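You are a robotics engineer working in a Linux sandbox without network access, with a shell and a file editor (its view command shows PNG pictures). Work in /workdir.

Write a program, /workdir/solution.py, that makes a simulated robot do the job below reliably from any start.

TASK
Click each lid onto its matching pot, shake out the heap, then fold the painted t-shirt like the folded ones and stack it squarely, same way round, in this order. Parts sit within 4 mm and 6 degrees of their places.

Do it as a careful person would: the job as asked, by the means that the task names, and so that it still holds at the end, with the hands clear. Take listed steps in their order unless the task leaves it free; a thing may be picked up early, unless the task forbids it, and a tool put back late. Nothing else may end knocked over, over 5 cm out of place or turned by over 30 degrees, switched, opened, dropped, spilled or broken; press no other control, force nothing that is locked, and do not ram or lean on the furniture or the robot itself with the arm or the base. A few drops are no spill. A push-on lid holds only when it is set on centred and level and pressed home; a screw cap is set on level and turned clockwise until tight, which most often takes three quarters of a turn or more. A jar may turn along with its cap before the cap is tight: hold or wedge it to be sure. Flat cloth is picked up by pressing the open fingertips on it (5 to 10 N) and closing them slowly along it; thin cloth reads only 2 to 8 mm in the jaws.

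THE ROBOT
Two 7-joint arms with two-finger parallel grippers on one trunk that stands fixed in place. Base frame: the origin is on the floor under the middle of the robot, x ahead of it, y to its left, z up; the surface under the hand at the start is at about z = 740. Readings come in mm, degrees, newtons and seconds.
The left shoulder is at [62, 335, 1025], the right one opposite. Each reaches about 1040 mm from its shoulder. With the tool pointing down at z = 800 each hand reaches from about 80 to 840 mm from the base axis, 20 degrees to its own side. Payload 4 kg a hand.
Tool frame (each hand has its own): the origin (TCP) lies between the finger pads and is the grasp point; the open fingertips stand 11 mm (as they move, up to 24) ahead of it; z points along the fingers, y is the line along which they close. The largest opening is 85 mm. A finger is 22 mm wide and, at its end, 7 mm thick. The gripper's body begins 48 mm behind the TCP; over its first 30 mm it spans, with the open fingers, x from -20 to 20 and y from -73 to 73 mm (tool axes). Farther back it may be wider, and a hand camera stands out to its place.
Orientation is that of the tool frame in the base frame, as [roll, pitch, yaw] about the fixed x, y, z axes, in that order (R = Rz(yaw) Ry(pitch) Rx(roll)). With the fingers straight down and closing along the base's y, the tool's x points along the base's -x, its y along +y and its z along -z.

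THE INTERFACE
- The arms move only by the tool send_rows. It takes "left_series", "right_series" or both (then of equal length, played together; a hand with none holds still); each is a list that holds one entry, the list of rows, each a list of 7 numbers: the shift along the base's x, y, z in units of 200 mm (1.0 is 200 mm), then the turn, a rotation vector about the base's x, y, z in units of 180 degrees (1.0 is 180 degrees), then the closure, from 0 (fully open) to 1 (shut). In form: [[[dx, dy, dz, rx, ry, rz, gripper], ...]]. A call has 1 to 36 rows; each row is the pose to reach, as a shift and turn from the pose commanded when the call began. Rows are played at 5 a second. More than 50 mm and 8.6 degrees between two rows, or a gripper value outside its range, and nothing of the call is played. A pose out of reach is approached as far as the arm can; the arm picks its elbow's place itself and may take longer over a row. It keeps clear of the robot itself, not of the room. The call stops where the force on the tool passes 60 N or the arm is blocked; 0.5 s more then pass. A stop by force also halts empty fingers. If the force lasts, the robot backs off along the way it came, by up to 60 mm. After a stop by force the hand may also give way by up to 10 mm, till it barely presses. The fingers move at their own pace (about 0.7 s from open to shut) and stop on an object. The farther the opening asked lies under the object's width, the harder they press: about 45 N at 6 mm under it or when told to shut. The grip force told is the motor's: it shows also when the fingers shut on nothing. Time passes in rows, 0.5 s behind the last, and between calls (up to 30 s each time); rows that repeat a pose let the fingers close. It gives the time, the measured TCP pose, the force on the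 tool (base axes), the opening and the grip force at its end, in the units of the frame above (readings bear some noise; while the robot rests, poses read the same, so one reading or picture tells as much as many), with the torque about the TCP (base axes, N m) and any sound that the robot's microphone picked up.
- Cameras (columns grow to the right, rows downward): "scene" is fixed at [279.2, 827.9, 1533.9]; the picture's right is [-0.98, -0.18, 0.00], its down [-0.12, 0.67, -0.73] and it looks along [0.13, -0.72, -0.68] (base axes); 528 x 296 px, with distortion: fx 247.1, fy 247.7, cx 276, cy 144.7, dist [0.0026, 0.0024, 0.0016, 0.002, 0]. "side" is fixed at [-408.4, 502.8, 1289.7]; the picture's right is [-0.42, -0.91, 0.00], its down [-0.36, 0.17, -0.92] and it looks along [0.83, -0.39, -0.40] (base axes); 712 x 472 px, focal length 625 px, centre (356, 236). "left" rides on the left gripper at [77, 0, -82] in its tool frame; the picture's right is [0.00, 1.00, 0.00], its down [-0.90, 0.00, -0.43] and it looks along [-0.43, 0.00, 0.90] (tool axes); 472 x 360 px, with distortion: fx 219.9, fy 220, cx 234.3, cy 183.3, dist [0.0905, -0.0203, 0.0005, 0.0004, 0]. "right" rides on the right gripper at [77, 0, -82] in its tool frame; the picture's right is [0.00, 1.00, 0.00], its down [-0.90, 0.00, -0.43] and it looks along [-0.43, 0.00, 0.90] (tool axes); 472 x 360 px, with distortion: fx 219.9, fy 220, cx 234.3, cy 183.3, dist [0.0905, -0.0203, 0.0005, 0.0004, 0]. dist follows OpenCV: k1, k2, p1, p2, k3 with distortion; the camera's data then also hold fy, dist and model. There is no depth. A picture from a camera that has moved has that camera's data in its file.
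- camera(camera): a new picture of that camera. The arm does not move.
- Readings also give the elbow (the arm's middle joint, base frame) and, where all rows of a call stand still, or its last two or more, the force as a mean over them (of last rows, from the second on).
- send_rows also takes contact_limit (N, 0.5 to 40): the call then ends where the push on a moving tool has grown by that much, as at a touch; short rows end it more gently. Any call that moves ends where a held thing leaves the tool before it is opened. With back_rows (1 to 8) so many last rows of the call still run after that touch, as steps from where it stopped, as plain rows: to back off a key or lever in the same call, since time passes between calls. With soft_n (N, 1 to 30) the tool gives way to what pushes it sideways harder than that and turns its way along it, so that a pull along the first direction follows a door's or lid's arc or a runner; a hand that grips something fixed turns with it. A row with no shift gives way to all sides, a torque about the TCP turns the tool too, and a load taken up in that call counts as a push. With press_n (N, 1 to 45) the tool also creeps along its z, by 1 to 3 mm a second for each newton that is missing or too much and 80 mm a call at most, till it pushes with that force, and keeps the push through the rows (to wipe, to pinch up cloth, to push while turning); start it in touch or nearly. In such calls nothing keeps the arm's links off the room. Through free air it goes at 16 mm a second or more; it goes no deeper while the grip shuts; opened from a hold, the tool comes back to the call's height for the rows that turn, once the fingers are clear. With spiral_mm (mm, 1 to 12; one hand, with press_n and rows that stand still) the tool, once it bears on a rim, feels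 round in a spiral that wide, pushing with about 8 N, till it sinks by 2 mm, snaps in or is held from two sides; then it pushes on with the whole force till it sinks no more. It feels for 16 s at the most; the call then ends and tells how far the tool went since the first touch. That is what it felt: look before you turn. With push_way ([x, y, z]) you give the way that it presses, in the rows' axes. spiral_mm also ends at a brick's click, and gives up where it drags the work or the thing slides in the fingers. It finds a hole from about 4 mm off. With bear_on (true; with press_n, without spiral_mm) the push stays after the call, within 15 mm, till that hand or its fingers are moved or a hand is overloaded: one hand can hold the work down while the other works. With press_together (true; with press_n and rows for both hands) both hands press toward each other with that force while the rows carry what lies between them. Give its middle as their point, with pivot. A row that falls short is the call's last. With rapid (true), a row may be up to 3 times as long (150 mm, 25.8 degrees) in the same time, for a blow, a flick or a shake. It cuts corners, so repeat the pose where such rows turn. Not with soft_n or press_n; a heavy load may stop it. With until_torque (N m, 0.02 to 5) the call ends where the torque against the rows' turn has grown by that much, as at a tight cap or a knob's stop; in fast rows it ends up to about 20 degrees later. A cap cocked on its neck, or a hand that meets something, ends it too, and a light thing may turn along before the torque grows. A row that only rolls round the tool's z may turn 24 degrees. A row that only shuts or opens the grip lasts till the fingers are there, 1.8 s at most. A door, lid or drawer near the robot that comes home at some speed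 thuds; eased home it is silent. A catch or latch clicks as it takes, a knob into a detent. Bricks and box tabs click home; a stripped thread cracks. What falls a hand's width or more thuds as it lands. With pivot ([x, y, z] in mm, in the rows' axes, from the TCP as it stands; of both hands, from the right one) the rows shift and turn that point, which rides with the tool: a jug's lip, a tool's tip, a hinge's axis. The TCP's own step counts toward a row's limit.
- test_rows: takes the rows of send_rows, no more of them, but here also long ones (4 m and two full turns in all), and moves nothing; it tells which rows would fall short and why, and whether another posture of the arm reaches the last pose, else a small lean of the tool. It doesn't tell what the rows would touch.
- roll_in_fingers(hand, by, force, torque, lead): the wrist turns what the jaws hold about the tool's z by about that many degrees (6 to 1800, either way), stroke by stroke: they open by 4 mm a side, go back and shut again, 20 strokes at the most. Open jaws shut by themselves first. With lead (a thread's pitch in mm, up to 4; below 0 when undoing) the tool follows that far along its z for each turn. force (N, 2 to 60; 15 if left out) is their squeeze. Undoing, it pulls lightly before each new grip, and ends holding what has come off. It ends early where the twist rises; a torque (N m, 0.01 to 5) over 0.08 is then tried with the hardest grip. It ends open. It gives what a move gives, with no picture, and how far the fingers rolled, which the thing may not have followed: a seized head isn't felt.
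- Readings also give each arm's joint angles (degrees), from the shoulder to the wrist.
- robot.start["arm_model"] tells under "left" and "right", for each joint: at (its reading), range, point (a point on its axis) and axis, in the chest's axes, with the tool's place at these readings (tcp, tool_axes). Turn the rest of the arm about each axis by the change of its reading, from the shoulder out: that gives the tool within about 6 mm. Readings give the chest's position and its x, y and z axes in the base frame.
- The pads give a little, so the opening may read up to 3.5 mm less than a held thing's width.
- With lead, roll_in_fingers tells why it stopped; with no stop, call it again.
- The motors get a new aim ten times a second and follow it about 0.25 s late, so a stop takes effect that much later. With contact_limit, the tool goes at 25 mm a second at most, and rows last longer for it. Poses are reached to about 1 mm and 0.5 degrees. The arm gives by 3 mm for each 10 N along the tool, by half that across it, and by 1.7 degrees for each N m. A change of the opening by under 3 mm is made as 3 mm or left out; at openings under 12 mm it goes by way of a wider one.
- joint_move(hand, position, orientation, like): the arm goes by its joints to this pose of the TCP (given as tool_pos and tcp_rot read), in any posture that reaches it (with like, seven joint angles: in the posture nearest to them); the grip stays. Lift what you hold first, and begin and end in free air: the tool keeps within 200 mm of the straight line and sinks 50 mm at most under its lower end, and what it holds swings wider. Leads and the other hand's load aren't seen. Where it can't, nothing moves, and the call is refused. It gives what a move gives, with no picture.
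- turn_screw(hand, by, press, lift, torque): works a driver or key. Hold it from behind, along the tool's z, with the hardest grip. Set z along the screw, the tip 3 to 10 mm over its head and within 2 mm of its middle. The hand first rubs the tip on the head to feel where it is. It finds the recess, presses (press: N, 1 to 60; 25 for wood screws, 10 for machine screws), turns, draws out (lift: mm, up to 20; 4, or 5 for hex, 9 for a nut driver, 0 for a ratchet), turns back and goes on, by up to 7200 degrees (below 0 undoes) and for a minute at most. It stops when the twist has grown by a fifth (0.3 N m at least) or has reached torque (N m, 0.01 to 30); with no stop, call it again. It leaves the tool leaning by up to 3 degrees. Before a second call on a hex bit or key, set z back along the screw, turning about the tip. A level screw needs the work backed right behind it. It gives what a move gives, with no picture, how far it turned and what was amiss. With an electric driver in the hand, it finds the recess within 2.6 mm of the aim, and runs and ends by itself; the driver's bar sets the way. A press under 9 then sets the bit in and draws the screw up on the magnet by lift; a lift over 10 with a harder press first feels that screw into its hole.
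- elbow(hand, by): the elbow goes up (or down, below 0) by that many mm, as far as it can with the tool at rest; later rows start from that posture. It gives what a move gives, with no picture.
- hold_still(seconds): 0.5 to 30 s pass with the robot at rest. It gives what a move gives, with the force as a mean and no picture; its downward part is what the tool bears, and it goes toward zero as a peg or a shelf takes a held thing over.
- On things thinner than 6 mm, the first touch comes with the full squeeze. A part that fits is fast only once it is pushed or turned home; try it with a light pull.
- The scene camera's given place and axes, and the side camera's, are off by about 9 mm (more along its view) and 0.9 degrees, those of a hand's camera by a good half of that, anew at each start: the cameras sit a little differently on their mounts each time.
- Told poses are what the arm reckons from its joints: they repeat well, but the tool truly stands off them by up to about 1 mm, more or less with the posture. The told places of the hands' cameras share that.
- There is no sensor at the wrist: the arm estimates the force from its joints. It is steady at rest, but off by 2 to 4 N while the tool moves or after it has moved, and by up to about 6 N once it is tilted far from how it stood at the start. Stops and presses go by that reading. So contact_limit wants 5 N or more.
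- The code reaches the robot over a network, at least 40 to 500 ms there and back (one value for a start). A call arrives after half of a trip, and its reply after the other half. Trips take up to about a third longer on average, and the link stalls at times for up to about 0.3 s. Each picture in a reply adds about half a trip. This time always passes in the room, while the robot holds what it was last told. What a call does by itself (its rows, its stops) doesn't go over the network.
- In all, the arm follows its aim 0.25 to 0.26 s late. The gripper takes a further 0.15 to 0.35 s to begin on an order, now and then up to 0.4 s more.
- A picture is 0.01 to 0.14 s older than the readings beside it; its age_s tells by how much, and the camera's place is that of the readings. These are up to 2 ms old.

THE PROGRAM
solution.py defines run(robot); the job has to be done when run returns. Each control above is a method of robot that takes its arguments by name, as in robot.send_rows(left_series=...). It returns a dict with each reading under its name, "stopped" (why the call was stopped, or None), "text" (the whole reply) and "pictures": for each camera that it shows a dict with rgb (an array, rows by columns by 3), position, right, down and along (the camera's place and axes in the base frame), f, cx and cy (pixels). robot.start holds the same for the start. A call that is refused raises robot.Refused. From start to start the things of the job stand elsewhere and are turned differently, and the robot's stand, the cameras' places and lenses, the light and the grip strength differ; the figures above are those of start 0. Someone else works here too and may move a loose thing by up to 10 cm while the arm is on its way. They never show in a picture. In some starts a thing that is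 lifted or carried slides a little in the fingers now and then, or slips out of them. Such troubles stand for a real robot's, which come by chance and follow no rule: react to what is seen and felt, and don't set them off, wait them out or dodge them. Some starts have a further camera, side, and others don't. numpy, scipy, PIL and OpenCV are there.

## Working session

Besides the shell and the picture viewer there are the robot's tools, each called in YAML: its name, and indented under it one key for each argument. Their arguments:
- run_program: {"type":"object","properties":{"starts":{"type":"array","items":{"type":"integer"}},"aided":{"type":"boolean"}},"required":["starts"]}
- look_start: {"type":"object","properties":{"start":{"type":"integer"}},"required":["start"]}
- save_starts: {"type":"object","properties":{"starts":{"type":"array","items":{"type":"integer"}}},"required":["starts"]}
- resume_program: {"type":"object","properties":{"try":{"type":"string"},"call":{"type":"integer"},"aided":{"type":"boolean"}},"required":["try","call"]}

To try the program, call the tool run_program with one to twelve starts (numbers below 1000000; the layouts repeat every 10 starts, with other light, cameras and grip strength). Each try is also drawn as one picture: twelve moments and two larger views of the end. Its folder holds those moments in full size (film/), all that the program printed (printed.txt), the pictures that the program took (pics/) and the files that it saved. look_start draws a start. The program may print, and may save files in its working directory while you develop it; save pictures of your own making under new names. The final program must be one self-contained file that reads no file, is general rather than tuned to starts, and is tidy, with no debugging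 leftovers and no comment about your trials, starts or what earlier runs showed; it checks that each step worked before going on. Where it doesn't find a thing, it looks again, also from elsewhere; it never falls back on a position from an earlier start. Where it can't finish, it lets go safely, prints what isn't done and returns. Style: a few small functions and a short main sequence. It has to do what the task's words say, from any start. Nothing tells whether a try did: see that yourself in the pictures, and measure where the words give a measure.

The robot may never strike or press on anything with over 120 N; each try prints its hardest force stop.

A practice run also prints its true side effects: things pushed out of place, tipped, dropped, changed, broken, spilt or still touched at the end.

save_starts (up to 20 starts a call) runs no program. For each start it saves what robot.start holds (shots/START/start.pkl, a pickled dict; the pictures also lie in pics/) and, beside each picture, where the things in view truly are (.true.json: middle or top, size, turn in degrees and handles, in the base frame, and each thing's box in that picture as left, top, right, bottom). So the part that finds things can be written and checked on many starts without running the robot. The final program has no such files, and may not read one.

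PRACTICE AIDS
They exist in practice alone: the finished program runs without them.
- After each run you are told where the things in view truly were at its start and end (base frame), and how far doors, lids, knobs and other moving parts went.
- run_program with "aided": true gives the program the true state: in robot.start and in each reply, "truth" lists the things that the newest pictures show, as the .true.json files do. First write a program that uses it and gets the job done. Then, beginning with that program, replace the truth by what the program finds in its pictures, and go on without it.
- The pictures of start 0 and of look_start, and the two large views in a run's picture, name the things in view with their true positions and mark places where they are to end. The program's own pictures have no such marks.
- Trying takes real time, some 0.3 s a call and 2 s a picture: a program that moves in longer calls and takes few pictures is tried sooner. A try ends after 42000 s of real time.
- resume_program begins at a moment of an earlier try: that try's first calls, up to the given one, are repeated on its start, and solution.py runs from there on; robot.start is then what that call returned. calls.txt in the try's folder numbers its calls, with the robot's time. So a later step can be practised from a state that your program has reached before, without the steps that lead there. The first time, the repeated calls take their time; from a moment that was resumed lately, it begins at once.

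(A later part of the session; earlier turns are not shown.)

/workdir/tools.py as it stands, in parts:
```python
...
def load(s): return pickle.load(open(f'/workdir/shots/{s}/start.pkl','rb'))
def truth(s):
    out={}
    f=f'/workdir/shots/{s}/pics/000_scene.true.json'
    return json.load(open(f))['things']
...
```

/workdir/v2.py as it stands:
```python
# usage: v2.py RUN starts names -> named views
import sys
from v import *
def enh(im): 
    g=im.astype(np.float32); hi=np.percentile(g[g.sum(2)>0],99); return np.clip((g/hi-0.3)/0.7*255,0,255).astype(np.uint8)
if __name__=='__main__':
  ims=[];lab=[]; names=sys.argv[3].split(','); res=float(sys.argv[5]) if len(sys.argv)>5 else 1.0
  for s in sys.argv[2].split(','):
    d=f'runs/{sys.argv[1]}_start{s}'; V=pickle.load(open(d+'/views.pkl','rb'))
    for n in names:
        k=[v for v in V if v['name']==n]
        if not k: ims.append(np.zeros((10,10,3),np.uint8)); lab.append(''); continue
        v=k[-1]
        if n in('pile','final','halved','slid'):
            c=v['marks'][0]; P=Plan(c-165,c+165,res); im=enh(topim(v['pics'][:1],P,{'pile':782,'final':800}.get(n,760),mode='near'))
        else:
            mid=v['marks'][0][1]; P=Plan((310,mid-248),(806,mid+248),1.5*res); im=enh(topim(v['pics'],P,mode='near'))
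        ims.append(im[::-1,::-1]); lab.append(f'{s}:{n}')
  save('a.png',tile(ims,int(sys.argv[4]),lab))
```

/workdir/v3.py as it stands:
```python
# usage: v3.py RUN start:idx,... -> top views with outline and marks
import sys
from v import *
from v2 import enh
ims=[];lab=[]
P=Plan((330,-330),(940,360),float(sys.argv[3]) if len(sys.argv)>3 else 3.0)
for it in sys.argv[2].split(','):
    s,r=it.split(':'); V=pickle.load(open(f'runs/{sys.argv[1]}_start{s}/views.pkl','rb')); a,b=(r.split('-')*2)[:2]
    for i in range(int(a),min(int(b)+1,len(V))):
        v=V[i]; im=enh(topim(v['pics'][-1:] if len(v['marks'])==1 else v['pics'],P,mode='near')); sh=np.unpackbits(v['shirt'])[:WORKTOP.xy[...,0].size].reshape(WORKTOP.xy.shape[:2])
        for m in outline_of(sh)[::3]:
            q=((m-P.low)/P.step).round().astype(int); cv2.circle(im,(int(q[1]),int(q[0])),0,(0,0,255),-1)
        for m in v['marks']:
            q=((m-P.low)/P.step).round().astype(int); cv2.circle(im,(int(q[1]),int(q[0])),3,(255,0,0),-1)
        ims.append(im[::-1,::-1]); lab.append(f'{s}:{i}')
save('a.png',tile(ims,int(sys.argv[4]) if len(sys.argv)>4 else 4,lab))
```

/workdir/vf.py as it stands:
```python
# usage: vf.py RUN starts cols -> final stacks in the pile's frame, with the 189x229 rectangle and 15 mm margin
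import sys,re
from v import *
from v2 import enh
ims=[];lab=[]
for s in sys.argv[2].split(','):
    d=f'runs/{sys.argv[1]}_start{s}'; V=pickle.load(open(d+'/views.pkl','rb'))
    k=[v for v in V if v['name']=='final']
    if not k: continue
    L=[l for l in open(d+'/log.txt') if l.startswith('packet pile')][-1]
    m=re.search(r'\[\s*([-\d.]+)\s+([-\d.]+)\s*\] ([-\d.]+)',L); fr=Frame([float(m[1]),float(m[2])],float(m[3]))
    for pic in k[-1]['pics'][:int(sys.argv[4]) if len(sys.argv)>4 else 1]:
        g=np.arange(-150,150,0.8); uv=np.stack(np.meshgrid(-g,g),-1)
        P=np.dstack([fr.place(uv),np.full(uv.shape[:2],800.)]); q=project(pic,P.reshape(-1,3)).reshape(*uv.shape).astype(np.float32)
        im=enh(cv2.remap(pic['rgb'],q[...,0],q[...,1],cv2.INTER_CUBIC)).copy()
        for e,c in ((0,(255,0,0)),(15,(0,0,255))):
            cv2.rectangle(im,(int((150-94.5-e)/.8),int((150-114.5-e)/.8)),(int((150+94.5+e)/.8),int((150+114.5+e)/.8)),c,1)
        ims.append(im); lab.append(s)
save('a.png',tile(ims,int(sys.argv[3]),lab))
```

View /workdir/tmp/a.png

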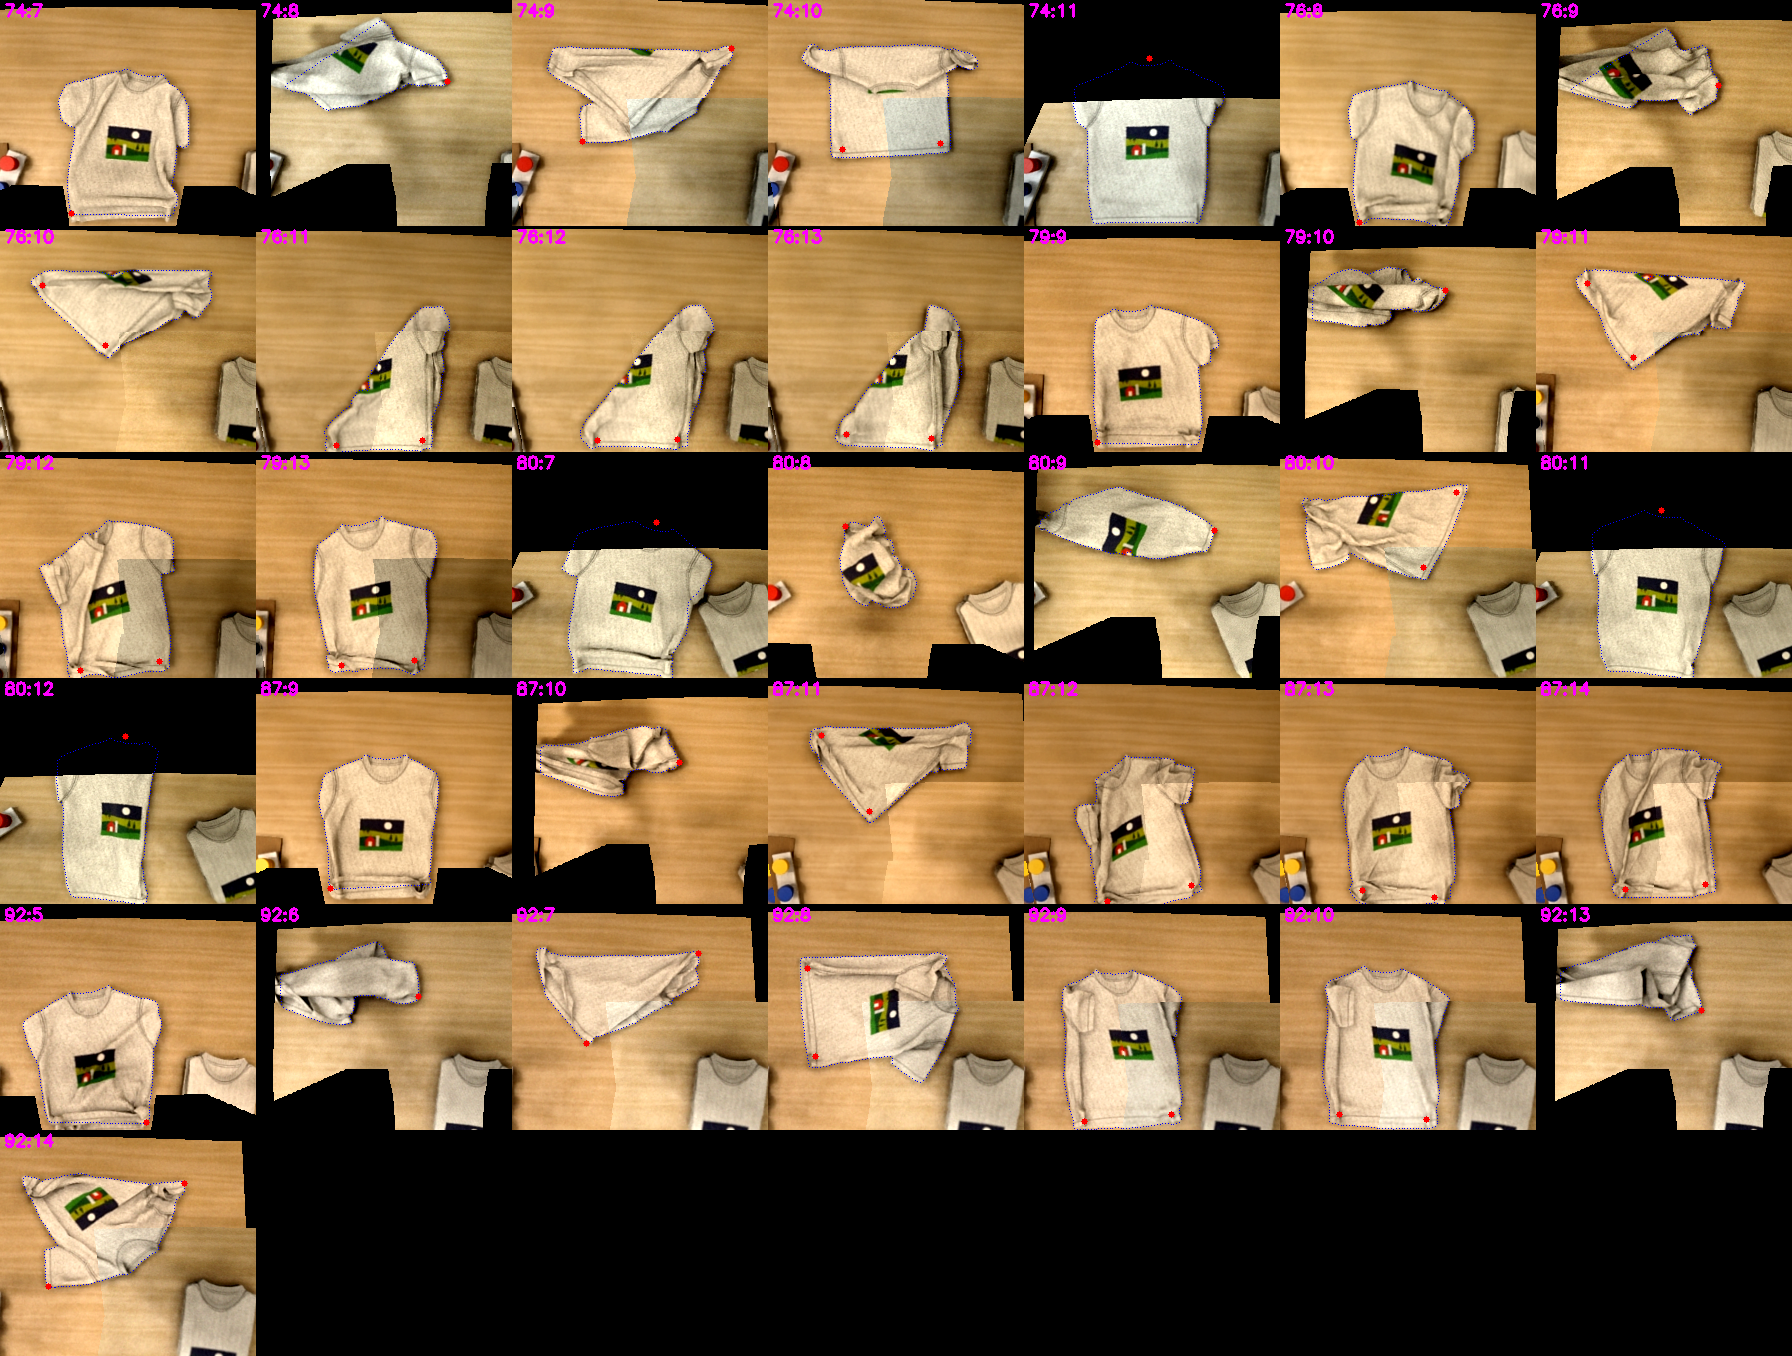

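```bash
cd /workdir && grep -n "def swap_sides" -A22 tmp/src_020/h_spread.py; grep -n "def spread_shirt" -A32 tmp/src_020/h_spread.py; python v3.py 020 65:7-13,67:5-11,69:6-9,78:11-20 2.7 7
```

```text
177:def swap_sides(arms, bench, shirt, hem):
178-    """Take a cuff with the hand of the other side, so that the shirt comes to lie the other way round."""
179-    edge = outline_of(shirt)
180-    across, down = hem.local(edge).T
181-    cuffs = sorted((edge[np.argmax(side * across * (down < 260))] for side in (-1, 1)), key=lambda cuff: cuff[1])
182-    hand, cuff = min(zip(HANDS, cuffs), key=lambda c: np.linalg.norm(c[1] - SHOULDER[c[0]][:2]))
183-    keep(None, shirt, [cuff])
184-    arms.park(OTHER[hand])
185-    pinch_tips(arms, bench, shirt, {hand: cuff})
186-    take_far_tip(arms, bench, hand)
187-    lay_by_tips(arms, bench)
188-
189-
190-def hem_corners(shirt, hem):
191-    """Places just inside the hem's corners, the left one first."""
192-    edge, places = outline_of(shirt), []
193-    for side in (-1, 1):
194-        near = edge[np.argsort(np.linalg.norm(edge - hem.place(np.array(HEM_CORNER) * [side, 1]), axis=1))[:30]]
195-        places.append(near[np.argmax(hem.local(near) @ [side, 1])] + 18 * hem.up - 26 * side * hem.across)
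196-    return sorted(places, key=lambda place: -place[1])
197-
198-
199-def lay_by_hem(arms, bench, shirt, hem):
228:def spread_shirt(arms, bench):
229-    """Shake the shirt out till it lies flat and face up; returns its frame."""
230-    hem_lays = tip_lays = 0
231-    for step in range(12):
232-        view, shirt = bench.look(arms)
233-        hem, face_up = hem_of(shirt), area(view.printed & shirt) > 1200
234-        note("view", arms.readings["t"], area(view.printed & shirt), area(shirt))
235-        if hem and face_up and (frame := flat_frame(shirt, hem)):
236-            keep(view, shirt, [frame.origin], "flat")
237-            return frame
238-        if hem and hem_lays and not face_up:
239-            swap_sides(arms, bench, shirt, hem)
240-            hem_lays, tip_lays = 0, 1
241-        elif hem and hem_lays < 2:
242-            lay_by_hem(arms, bench, shirt, hem)
243-            hem_lays, tip_lays = hem_lays + 1, 0
244-        elif 0 < tip_lays < 3 and area(shirt) > 70000:
245-            open_diagonal(arms, bench, shirt)
246-            tip_lays += 1
247-        else:
248-            open_heap(arms, bench, shirt, np.inf if step else 345)
249-            hem_lays, tip_lays = 0, 1
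250-    raise Trouble("the shirt does not come to lie flat")
251-
252-
```

View /workdir/tmp/a.png

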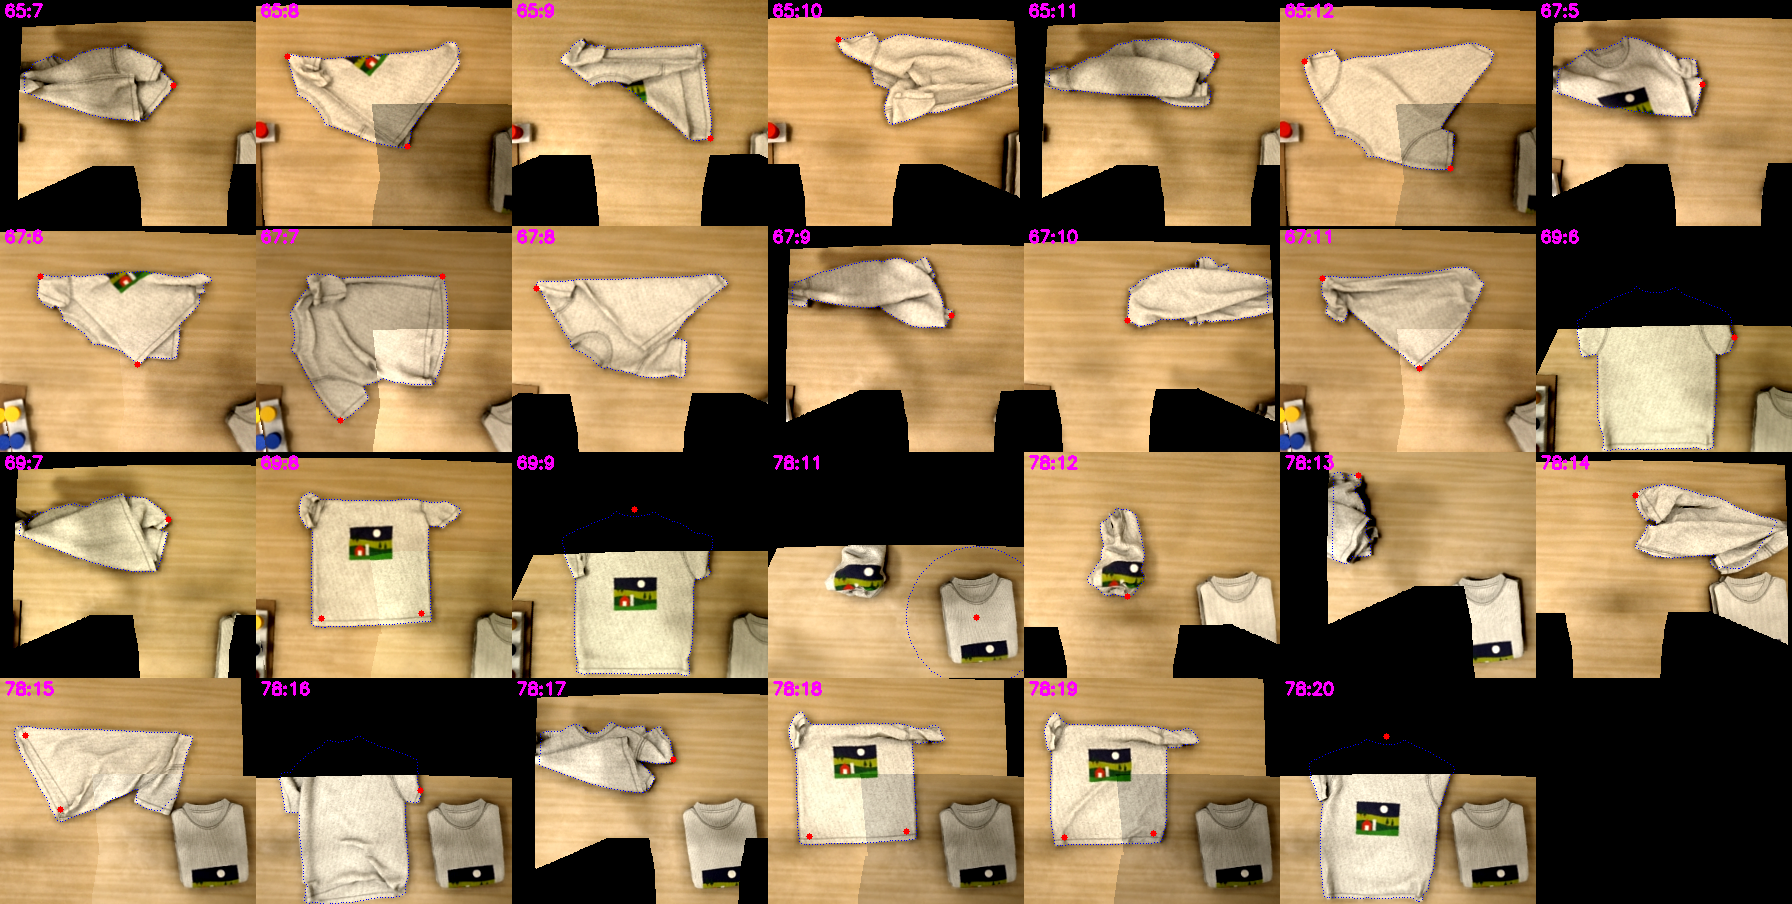

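```bash
cd /workdir && python tc.py 024; grep -H "flat?\|^fold\|square\|^print" runs/024_start{74,77,80,83,85,88}/log.txt | cut -c15-330; python vf.py 024 74,77,80,83,85,88 6
```

```text
77 variant 1 strip+ -9.0 -9.0 7.0 seen pile at [0, -1] corners [[-70, -106], [75, -100], [-90, 99], [97, 87]] w fold 145 w top 187 centre [-2, -5] neck [3, 97] own [[26, 86], [-18, 86], [-45, 28], [0, 29]] top 823.0 0.26
80 variant 0 strip+ 8.5 0.0 8.5 seen pile at [2, 0] corners [[-75, -117], [87, -104], [-113, 76], [78, 91]] w fold 162 w top 191 centre [-13, -14] neck [-36, 104] own [[14, 73], [-54, 53], [-38, 20], [-7, 26]] top 828.0 0.27
83 variant 1 strip+ -0.5 -3.0 7.0 seen pile at [1, -1] corners [[-77, -109], [80, -100], [-121, 79], [83, 85]] w fold 157 w top 204 centre [-19, -10] neck [-23, 103] own [[-8, 72], [-91, 58], [-60, 22], [-9, 32]] top 830.0 0.27
85 variant 0 strip+ 4.5 4.5 7.5 seen pile at [0, -1] corners [[-74, -106], [78, -115], [-87, 97], [109, 80]] w fold 152 w top 196 centre [4, -10] neck [11, 97] own [[38, 67], [-34, 87], [-10, 36], [-6, 44]] top 820.0 0.27
88 variant 3 strip+ 3.5 -3.5 26.0 seen pile at [0, -1] corners [[-80, -114], [81, -108], [-103, 92], [84, 86]] w fold 161 w top 187 centre [-6, -13] neck [-20, 101] own [[103, 66], [-39, 87], [11, 21], [-38, 37]] top 821.0 0.29
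74/log.txt:flat? 7.7 [839. -80.] -2 367.0 -19 [ 87. 264.]
74/log.txt:flat? 3.4 [714. -41.] -16 384.0 -10 [151. 245.]
74/log.txt:flat? 4.7 [760.  43.] 4 413.0 2 [204. 133.]
74/log.txt:flat? 3.8 [752. -29.] -11 411.0 -8 [144. 216.]
74/log.txt:flat? 3.0 [780.  21.] 1 444.0 -1 [198. 202.]
74/log.txt:fold 796.9 [[-4, -2, -2, 0, 0, 0, 2, 1, 1, 1, 0, -2, -3, -5, -3, -6, -7, -7]] 7 449
74/log.txt:print -3.2986252769794504 244.36924033567237 -2.307874749922407
74/log.txt:fold 821.5 [[1, 3, 3, 6, 6, 6, 6, 6, 6, 6, 3, 3, 1, 1, 1, 1, 1, 1], [5, 5, 7, 7, 5, 5, 5, 5, 7, 7, 7, 10, 10, 10, 10, 10, 7, 7]] -4 446
77/log.txt:flat? 7.5 [842. 122.] 8 362.0 21 [302.  93.]
77/log.txt:flat? 2.9 [780.  28.] 0 441.0 0 [199. 179.]
77/log.txt:fold 596.6 [[-14, -12, -9, -7, -2, 0, 0, 2, 2, -1, -1, -1, -1, -1, -1, -2, -4, -4]] 7 444
77/log.txt:print -8.433919910392113 238.51790376803257 -2.7856901828514413
77/log.txt:fold 627.9 [[8, 7, 7, 11, 10, 10, 9, 6, 5, 5, 4, 4, 3, 0, -1, -1, -4, -5], [0, -3, -4, -2, -2, -3, -3, -4, -5, -3, -1, -1, 0, 0, 2, 1, 3, 2]] -3 438
77/log.txt:square? [1. 3.] [-2. -7.] 23 [ -90. -109.] [ 90. 105.]
80/log.txt:flat? 9.1 [825. 133.] 10 330.0 12 [303.  92.]
80/log.txt:flat? 3.7 [726.  91.] 8 395.0 6 [199. 189.]
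80/log.txt:flat? 3.8 [748. -30.] -15 416.0 -14 [174. 209.]
80/log.txt:flat? 8.6 [826. 209.] 19 325.0 67 [ 54. 136.]
80/log.txt:flat? 2.5 [780.  20.] -7 443.0 -5 [174. 176.]
80/log.txt:fold 719.9 [[-9, -7, -5, -2, -1, -1, -1, 2, 2, 4, 1, 1, 2, 1, 4, -2, -6, -10]] 7 448
80/log.txt:print -13.117380576935961 243.88298701507438 -1.3470554971409454
80/log.txt:fold 741.5 [[-4, -4, 0, 0, 1, 0, 1, 1, 14, 1, -1, -3, -4, -4, 1, -1, -5, -8], [8, 1, 2, 6, 5, 5, 7, 8, 8, 7, 8, 5, 4, 5, 4, 2, 3, 1]] -8 435
80/log.txt:square? [18.  7.] [-17.   5.] 30 [-108. -112.] [ 81. 114.]
83/log.txt:flat? 9.9 [824. 128.] 9 335.0 18 [313. 102.]
83/log.txt:flat? 2.6 [786.  30.] 1 447.0 0 [196. 187.]
83/log.txt:fold 603.9 [[-10, -10, -10, -10, -5, -5, -5, -5, -8, -8, -8, -8, -8, -11, -9, -9, -9, -9]] 6 451
83/log.txt:print -10.143703397085801 247.0605303675142 -8.124337889394987
83/log.txt:fold 627.0 [[9, 9, 7, 7, 11, 11, 9, 9, 14, 6, 1, -2, -2, -2, 1, -2, -2, -4], [10, 7, 7, 10, 10, 7, 7, 7, 7, 7, 7, 4, 4, 4, 4, 4, 4, 4]] -2 445
83/log.txt:square? [35.  3.] [-11.   7.] 20 [-123. -110.] [ 82. 108.]
85/log.txt:flat? 3.2 [781.  39.] 4 443.0 2 [205. 183.]
85/log.txt:fold 717.0 [[-4, -3, -3, -4, -4, -3, -2, -2, -1, -3, -2, -4, -6, -5, -7, -9, -8, -8]] 8 446
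85/log.txt:print -2.9727599692119 241.8627671617329 -4.589150773440106
85/log.txt:fold 741.4 [[2, 1, -1, 0, -1, -1, -1, -1, 0, -2, -3, -2, -1, -3, -2, -3, -4, -2], [7, 5, 3, 5, 4, 4, 3, 3, 4, 3, 4, 5, 4, 4, 5, 4, 5, 4]] -2 436
85/log.txt:square? [18. 15.] [-4.  4.] 19 [ -91. -105.] [106. 121.]
88/log.txt:flat? 3.4 [752. 150.] 8 415.0 6 [195. 186.]
88/log.txt:fold 766.8 [[-7, -2, 3, 7, 9, 14, 16, 18, 20, 23, 22, 23, 23, 26, 20, 12, 9, -1]] 3 425
88/log.txt:print 6.589622601426669 229.80026597671892 13.314665371127111
88/log.txt:fold 794.3 [[1, 3, 2, 3, 2, 1, 0, 1, 1, 1, 0, 0, -2, 0, -1, -10, -18, -20], [7, 4, 2, 1, -2, -3, -4, -3, -2, -3, -1, 0, 1, 3, 4, 5, 7, 7]] -10 426
88/log.txt:square? [14. 13.] [-24.   2.] 23 [-102. -106.] [102. 121.]
```

View /workdir/tmp/a.png

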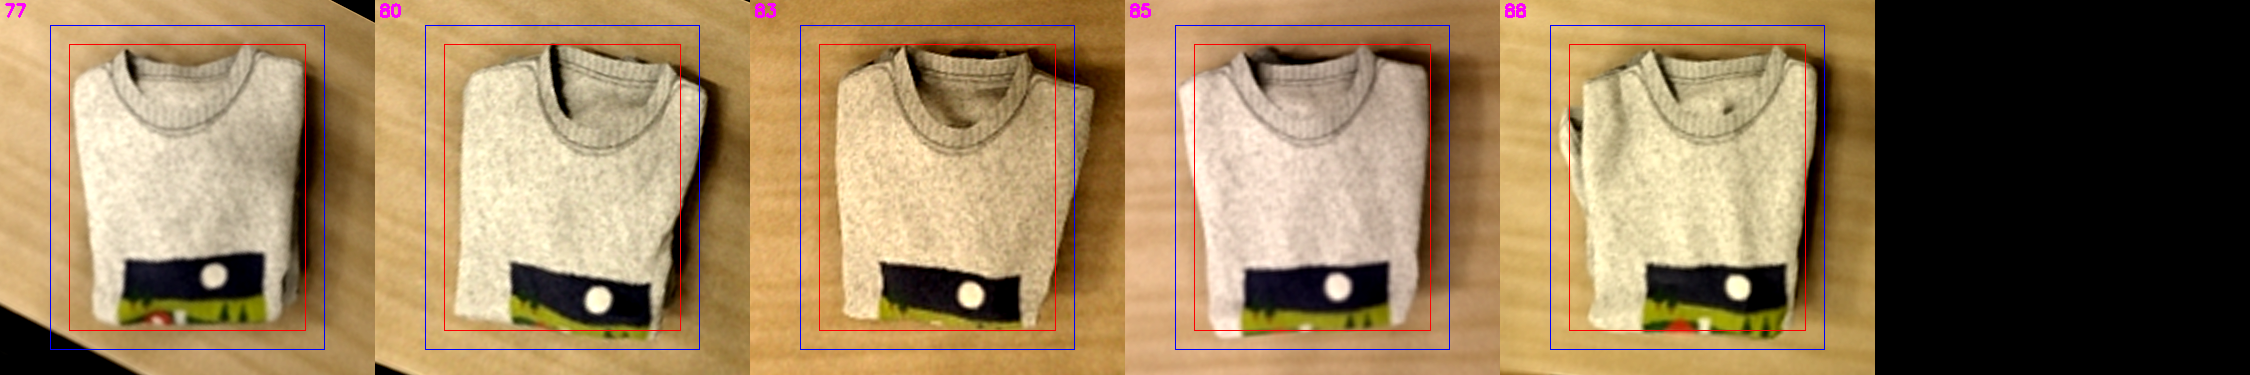

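```bash
cd /workdir && cat tc.py; python tc.py 016 | cut -c1-200; python tc.py 020 | cut -c1-200; for s in 77 80 83 85 88; do grep -B1 -A3 "^carried" runs/024_start$s/log.txt | grep "^pinch\|^carried" | cut -c1-330; done; tail -3 runs/024_start77/truth.txt
```

```text
# true corners of the stacked shirt in the true pile frame
import json,sys,glob,re,numpy as np
for d in sorted(glob.glob(f'runs/{sys.argv[1]}_start*')):
    s=d.split('start')[1]
    try:
        T=[(float(l.split(' ',1)[0]),eval(l.split(' ',1)[1])) for l in open(d+'/truth.txt')]
    except Exception as e: continue
    things=[x for f in glob.glob(f'shots/{s}/pics/*.true.json') for x in json.load(open(f))['things']]
    L=open(d+'/log.txt').read().splitlines()
    for i,l in enumerate(L):
        if l.startswith('packet final'):
            t=float(l.split()[2]); th=[x for tt,x in T if t-1<=tt<t+3]
            if not th: continue
            th=th[0]
            P=[x for x in L[:i] if x.startswith('packet pile')][-1]
            m=re.search(r'\[\s*([-\d.]+)\s+([-\d.]+)\s*\] ([-\d.]+)',P); b=np.radians(float(m[3]))
            pile=[x for x in things if 'folded' in x['name'] or 'pile' in x['name']]
            c=np.array(max(pile,key=lambda x:x['centre'][2])['centre'][:2]) if pile else np.array([float(m[1]),float(m[2])])
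            up=np.array([np.cos(b),np.sin(b)]); ac=np.array([-up[1],up[0]])
            loc=lambda p:((np.array(p)[...,:2]-c)@np.array([ac,up]).T).round().astype(int).tolist()
            C=sorted(loc(th['corners']),key=lambda p:(p[1]>0,p[0]))
            F=eval(re.search(r'(\[\[.*\]\])',[x for x in L[:i] if x.startswith('fold')][-1])[1]); W=np.array(F[1])-np.array(F[0])
            print(s,L[0][:9],'strip+',W[:2].mean(),W[8:10].mean(),W[-2:].mean(),'seen pile at',loc([float(m[1]),float(m[2])]),'corners',C,'w fold',C[1][0]-C[0][0],'w top',C[3][0]-C[2][0],'centre',loc(th['centre']),'neck',loc(th['neck']),'own',loc(th['own_corners']),'top',th['top_z'],th['lies_open'])
53 variant 1 strip+ 0.5 -0.5 5.0 seen pile at [0, 0] corners [[-71, -99], [77, -101], [-99, 92], [93, 106]] w fold 148 w top 192 centre [-1, 0] neck [13, 101] own [[60, 113], [-23, 102], [-6, 29], [5,
54 variant 1 strip+ 12.0 0.0 7.5 seen pile at [0, 0] corners [[-82, -100], [83, -102], [-106, 74], [106, 88]] w fold 165 w top 212 centre [-1, -6] neck [22, 103] own [[10, 91], [-22, 80], [-4, 53], [-
55 variant 3 strip+ -13.0 -9.0 -7.5 seen pile at [0, 0] corners [[-73, -98], [69, -99], [-103, 88], [77, 98]] w fold 142 w top 180 centre [-4, -2] neck [-16, 102] own [[9, 103], [-9, 107], [54, 59], [
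56 variant 1 strip+ -12.0 -9.0 -2.0 seen pile at [2, 0] corners [[-70, -101], [80, -91], [-100, 89], [72, 106]] w fold 150 w top 172 centre [-1, 1] neck [-3, 101] own [[22, 110], [-28, 101], [36, 55],
60 variant 1 strip+ -14.5 -6.5 0.5 seen pile at [1, 0] corners [[-77, -99], [81, -98], [-97, 103], [89, 101]] w fold 158 w top 186 centre [2, 2] neck [-10, 110] own [[34, 88], [-17, 104], [47, 49], [-
61 variant 2 strip+ 11.5 6.0 6.5 seen pile at [3, 1] corners [[-80, -100], [81, -101], [-91, 93], [103, 84]] w fold 161 w top 194 centre [-2, -4] neck [-3, 104] own [[31, 97], [-41, 100], [-21, 27], [
64 variant 0 strip+ 2.0 -1.0 7.5 seen pile at [2, -1] corners [[-78, -102], [78, -99], [-105, 84], [93, 105]] w fold 156 w top 198 centre [-3, -4] neck [13, 94] own [[59, 115], [-31, 85], [-37, 19], [
69 variant 0 strip+ -5.5 4.0 4.0 seen pile at [-1, -1] corners [[-70, -109], [76, -102], [-96, 87], [83, 92]] w fold 146 w top 179 centre [-5, -8] neck [-2, 96] own [[27, 100], [-26, 98], [-44, 14], [
70 variant 3 strip+ 0.0 3.5 10.5 seen pile at [2, 0] corners [[-75, -106], [80, -108], [-89, 91], [104, 88]] w fold 155 w top 193 centre [4, -6] neck [-1, 95] own [[51, 97], [-29, 78], [5, 41], [1, 39
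71 variant 2 strip+ 9.5 6.5 9.0 seen pile at [0, 0] corners [[-80, -97], [81, -103], [-93, 99], [104, 97]] w fold 161 w top 197 centre [-1, -1] neck [-9, 104] own [[55, 107], [-37, 97], [18, 37], [-31
72 variant 3 strip+ 7.5 9.5 12.0 seen pile at [1, -1] corners [[-82, -109], [85, -108], [-98, 97], [102, 96]] w fold 167 w top 200 centre [-3, -10] neck [-4, 90] own [[58, 103], [-42, 102], [8, 50], [
73 variant 1 strip+ 5.0 4.5 2.0 seen pile at [1, 2] corners [[-83, -97], [85, -102], [-77, 107], [111, 74]] w fold 168 w top 188 centre [3, -1] neck [-1, 101] own [[50, 89], [-49, 106], [22, 67], [-14
78 variant 2 strip+ -5.0 2.0 10.5 seen pile at [2, -1] corners [[-71, -107], [83, -101], [-96, 88], [99, 106]] w fold 154 w top 195 centre [1, -6] neck [11, 102] own [[57, 115], [-39, 91], [9, 56], [-
78 variant 2 strip+ 5.5 10.0 19.0 seen pile at [3, -1] corners [[-71, -107], [82, -104], [-92, 86], [91, 94]] w fold 153 w top 183 centre [-1, -6] neck [1, 102] own [[30, 81], [-49, 95], [34, 52], [-4
82 variant 0 strip+ 4.0 7.0 16.0 seen pile at [3, 1] corners [[-78, -104], [71, -106], [-100, 90], [97, 99]] w fold 149 w top 197 centre [1, -3] neck [9, 100] own [[55, 107], [-32, 95], [-17, 25], [18
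82 variant 0 strip+ 0.0 0.5 6.5 seen pile at [2, 0] corners [[-74, -109], [73, -106], [-94, 94], [92, 98]] w fold 147 w top 186 centre [0, -6] neck [7, 97] own [[49, 103], [-28, 101], [-8, 26], [-21, 
pinch 662.1 ('left', [549.0, 84.0, 753.0, 89.0, -0.0, -24.0, 85.0], [43.0, 3.4, 15.5], 8.4, [-4.1, -0.8, 10.2]) ('right', [547.0, -39.0, 750.0, -91.0, -0.0, -0.0, 85.0], [43.3, 2.6, 18.4], 7.3, [-1.1, 1.8, 9.5]) None
carried [8.4, 6.8] [[284.1, 238.9, 1368.9], [293.1, -138.1, 1318.0]]
carried [8.4, 6.8] [[200.9, 76.0, 1329.1], [261.1, -275.0, 1390.2]]
carried [8.4, 6.8] [[78.0, -11.1, 1271.0], [243.0, -342.9, 1404.0]]
pinch 765.9 ('left', [558.0, 105.0, 753.0, 85.0, -2.0, -24.0, 85.0], [43.1, 0.8, 15.1], 3.9, [-1.2, 1.1, 9.2]) ('right', [545.0, -27.0, 750.0, -95.0, -0.0, -0.0, 85.0], [42.7, -1.5, 19.1], 9.1, [-4.5, -0.8, 10.6]) None
carried [3.9, 8.3] [[300.1, 221.0, 1352.9], [290.1, -128.8, 1313.9]]
carried [3.9, 8.1] [[261.1, 104.9, 1318.1], [337.0, -236.1, 1327.0]]
carried [3.9, 8.1] [[139.1, 34.0, 1313.9], [265.1, -260.0, 1386.3]]
pinch 656.7 ('left', [551.0, 92.0, 753.0, 92.0, 1.0, -24.0, 85.0], [41.8, 6.5, 15.2], 4.5, [-4.9, 2.0, 9.7]) ('right', [555.0, -36.0, 750.0, -88.0, 0.0, -0.0, 85.0], [41.8, 3.5, 18.4], 8.3, [-5.2, 1.9, 9.8]) None
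carried [4.5, 7.7] [[278.9, 215.0, 1364.9], [301.9, -136.0, 1310.0]]
carried [4.5, 7.7] [[303.1, 79.1, 1258.9], [334.0, -298.0, 1342.0]]
carried [4.5, 7.7] [[201.1, 21.0, 1273.0], [258.0, -282.8, 1392.9]]
pinch 781.3 ('left', [543.0, 93.0, 753.0, 93.0, 1.0, -24.0, 85.0], [42.0, 5.9, 16.7], 7.8, [-2.7, -0.2, 9.6]) ('right', [551.0, -41.0, 750.0, -87.0, 0.0, -0.0, 85.0], [42.5, 3.9, 17.6], 6.8, [-7.2, -0.1, 10.2]) None
carried [7.1, 6.5] [[268.1, 221.9, 1373.9], [292.9, -118.9, 1305.1]]
carried [7.1, 6.5] [[308.0, 77.1, 1251.9], [361.1, -302.1, 1318.0]]
carried [7.1, 6.5] [[212.0, 15.1, 1258.0], [286.1, -273.9, 1374.9]]
pinch 825.5 ('left', [522.0, 197.0, 753.0, 95.0, 2.0, -24.0, 85.0], [42.6, 8.8, 15.6], 6.8, [-2.3, 1.4, 10.8]) ('right', [533.0, 69.0, 750.0, -85.0, 0.0, -0.0, 85.0], [41.0, 6.0, 18.9], 8.0, [-0.3, -1.0, 9.2]) None
carried [6.8, 8.0] [[256.1, 245.0, 1387.1], [279.1, -109.9, 1309.0]]
carried [6.8, 8.0] [[327.0, 123.0, 1276.0], [360.0, -251.9, 1309.0]]
carried [6.8, 8.0] [[189.0, 59.9, 1321.0], [257.1, -243.1, 1386.0]]
670.9 {'name': 'painted t-shirt', 'centre': [536.0, -295.0, 936.0], 'corners': [[468.0, -289.0, 853.0], [512.0, -369.0, 852.0], [612.0, -344.0, 837.0], [535.0, -209.0, 836.0]], 'top_z': 1044.0, 'own_corners': [[507.0, -280.0, 838.0], [528.0, -309.0, 840.0], [574.0, -323.0, 906.0], [537.0, -299.0, 904.0]], 'lies_open': 0.1, 'neck': [554.0, -280.0, 826.0]}
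676.0 {'name': 'painted t-shirt', 'centre': [385.0, -370.0, 799.0], 'corners': [[289.0, -326.0, 804.0], [362.0, -466.0, 790.0], [516.0, -408.0, 798.0], [429.0, -243.0, 778.0]], 'top_z': 833.0, 'own_corners': [[452.0, -306.0, 793.0], [469.0, -346.0, 787.0], [432.0, -397.0, 813.0], [414.0, -354.0, 798.0]], 'lies_open': 0.22, 'neck': [478.0, -323.0, 783.0]}
702.4 {'name': 'painted t-shirt', 'centre': [378.0, -373.0, 797.0], 'corners': [[259.0, -347.0, 806.0], [319.0, -479.0, 798.0], [511.0, -405.0, 799.0], [416.0, -243.0, 780.0]], 'top_z': 823.0, 'own_corners': [[447.0, -307.0, 793.0], [467.0, -347.0, 787.0], [427.0, -397.0, 813.0], [408.0, -356.0, 798.0]], 'lies_open': 0.26, 'neck': [467.0, -323.0, 783.0]}
```

```bash
cd /workdir && cat > tg.py <<'EOF'
import json,sys,glob,re,numpy as np
for run in sys.argv[1:]:
  for d in sorted(glob.glob(f'runs/{run}_start*')):
    s=d.split('start')[1]
    try: T=[(float(l.split(' ',1)[0]),eval(l.split(' ',1)[1])) for l in open(d+'/truth.txt')]
    except Exception as e: continue
    things=[x for f in glob.glob(f'shots/{s}/pics/*.true.json') for x in json.load(open(f))['things']]
    L=open(d+'/log.txt').read().splitlines()
    for i,l in enumerate(L):
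        if l.startswith('packet final'):
            t=float(l.split()[2]); th=[x for tt,x in T if t-1<=tt<t+3]
            if not th: continue
            th=th[0]
            P=[x for x in L[:i] if x.startswith('packet pile')][-1]
            m=re.search(r'\[\s*([-\d.]+)\s+([-\d.]+)\s*\] ([-\d.]+)',P); b=np.radians(float(m[3])); c=np.array([float(m[1]),float(m[2])])
            up=np.array([np.cos(b),np.sin(b)]); ac=np.array([-up[1],up[0]])
            loc=lambda p:((np.array(p)[...,:2]-c)@np.array([ac,up]).T).round().astype(int)
            C=np.array(sorted(loc(th['corners']).tolist(),key=lambda p:(p[1]>0,p[0])))
            g=[x for x in L[:i] if x.startswith('carried')][-1].split(']')[0][8:]+']'
            pn=[x for x in L[:i] if x.startswith('pinch')][-1]; q=eval('['+re.sub(r"\) \(",'),(',pn.split(' ',2)[2].rsplit(' ',1)[0])+']')
            pre=[x for tt,x in T if tt<t-1][-3:]
            print(run,s,'pile',m[3],'gaps',g,'grip dist',round(np.linalg.norm((np.add(q[0][1][:2],q[0][2][:2])-np.add(q[1][1][:2],q[1][2][:2])))),'fold c/w',C[:2,0].mean(),C[1,0]-C[0,0],'top c/w',C[2:,0].mean(),C[3,0]-C[2,0],'neck',loc(th['neck'])[0],'neck hanging',loc(pre[1]['neck'])[0],'laid',loc(pre[2]['neck'])[0])
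EOF
python tg.py 016 020 024
```

```text
016 53 pile -4.1 gaps [7.2, 6.4] grip dist 135 fold c/w 3.0 148 top c/w -3.0 192 neck 13 neck hanging 16 laid 14
016 54 pile -9.0 gaps [8.8, 7.2] grip dist 145 fold c/w 0.5 165 top c/w 0.0 212 neck 22 neck hanging 27 laid 16
016 55 pile -4.8 gaps [6.3, 6.3] grip dist 133 fold c/w -2.0 142 top c/w -13.0 180 neck -16 neck hanging 4 laid -17
016 56 pile -7.9 gaps [6.8, 7.3] grip dist 138 fold c/w 3.0 150 top c/w -16.0 172 neck -5 neck hanging 16 laid 0
016 60 pile 21.8 gaps [6.3, 6.7] grip dist 139 fold c/w 1.0 158 top c/w -5.0 186 neck -11 neck hanging -12 laid -12
016 61 pile 18.9 gaps [7.2, 7.6] grip dist 144 fold c/w -2.5 161 top c/w 3.5 195 neck -6 neck hanging -14 laid -8
020 64 pile -9.5 gaps [7.1, 8.1] grip dist 129 fold c/w -2.0 156 top c/w -7.5 197 neck 11 neck hanging 12 laid 5
020 69 pile -5.4 gaps [7.0, 7.7] grip dist 132 fold c/w 4.5 145 top c/w -5.5 179 neck -1 neck hanging 11 laid 3
020 70 pile 21.8 gaps [6.7, 6.7] grip dist 139 fold c/w 0.5 155 top c/w 5.0 194 neck -4 neck hanging 1 laid 2
020 71 pile 19.3 gaps [6.9, 6.9] grip dist 138 fold c/w 0.5 161 top c/w 5.5 197 neck -9 neck hanging -3 laid -5
020 72 pile -9.2 gaps [7.0, 8.5] grip dist 144 fold c/w 1.0 166 top c/w 1.0 200 neck -5 neck hanging 5 laid -2
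020 73 pile -4.8 gaps [8.1, 4.0] grip dist 144 fold c/w -0.5 169 top c/w 15.5 187 neck -2 neck hanging -8 laid -18
020 78 pile 6.3 gaps [6.8, 4.9] grip dist 135 fold c/w 3.5 153 top c/w -0.5 195 neck 9 neck hanging 12 laid 11
020 78 pile 6.2 gaps [7.6, 7.6] grip dist 138 fold c/w 2.5 153 top c/w -3.5 183 neck -2 neck hanging 7 laid 3
020 82 pile -9.0 gaps [7.6, 7.2] grip dist 135 fold c/w -6.5 149 top c/w -4.5 197 neck 6 neck hanging 5 laid 4
020 82 pile -8.1 gaps [7.2, 7.2] grip dist 132 fold c/w -2.5 147 top c/w -3.0 186 neck 5 neck hanging 2 laid -1
024 77 pile 26.6 gaps [8.4, 6.8] grip dist 124 fold c/w 1.5 145 top c/w 3.5 187 neck 3 neck hanging 2 laid -2
024 80 pile 20.9 gaps [3.9, 8.1] grip dist 135 fold c/w 3.5 163 top c/w -20.0 192 neck -38 neck hanging -23 laid -25
024 83 pile -4.4 gaps [4.5, 7.7] grip dist 131 fold c/w 0.5 157 top c/w -20.0 204 neck -24 neck hanging -8 laid -15
024 85 pile -4.6 gaps [7.1, 6.5] grip dist 136 fold c/w 2.0 152 top c/w 11.0 196 neck 11 neck hanging 14 laid 2
024 88 pile 7.6 gaps [6.8, 8.0] grip dist 131 fold c/w 0.5 161 top c/w -9.5 187 neck -20 neck hanging -14 laid -13
```

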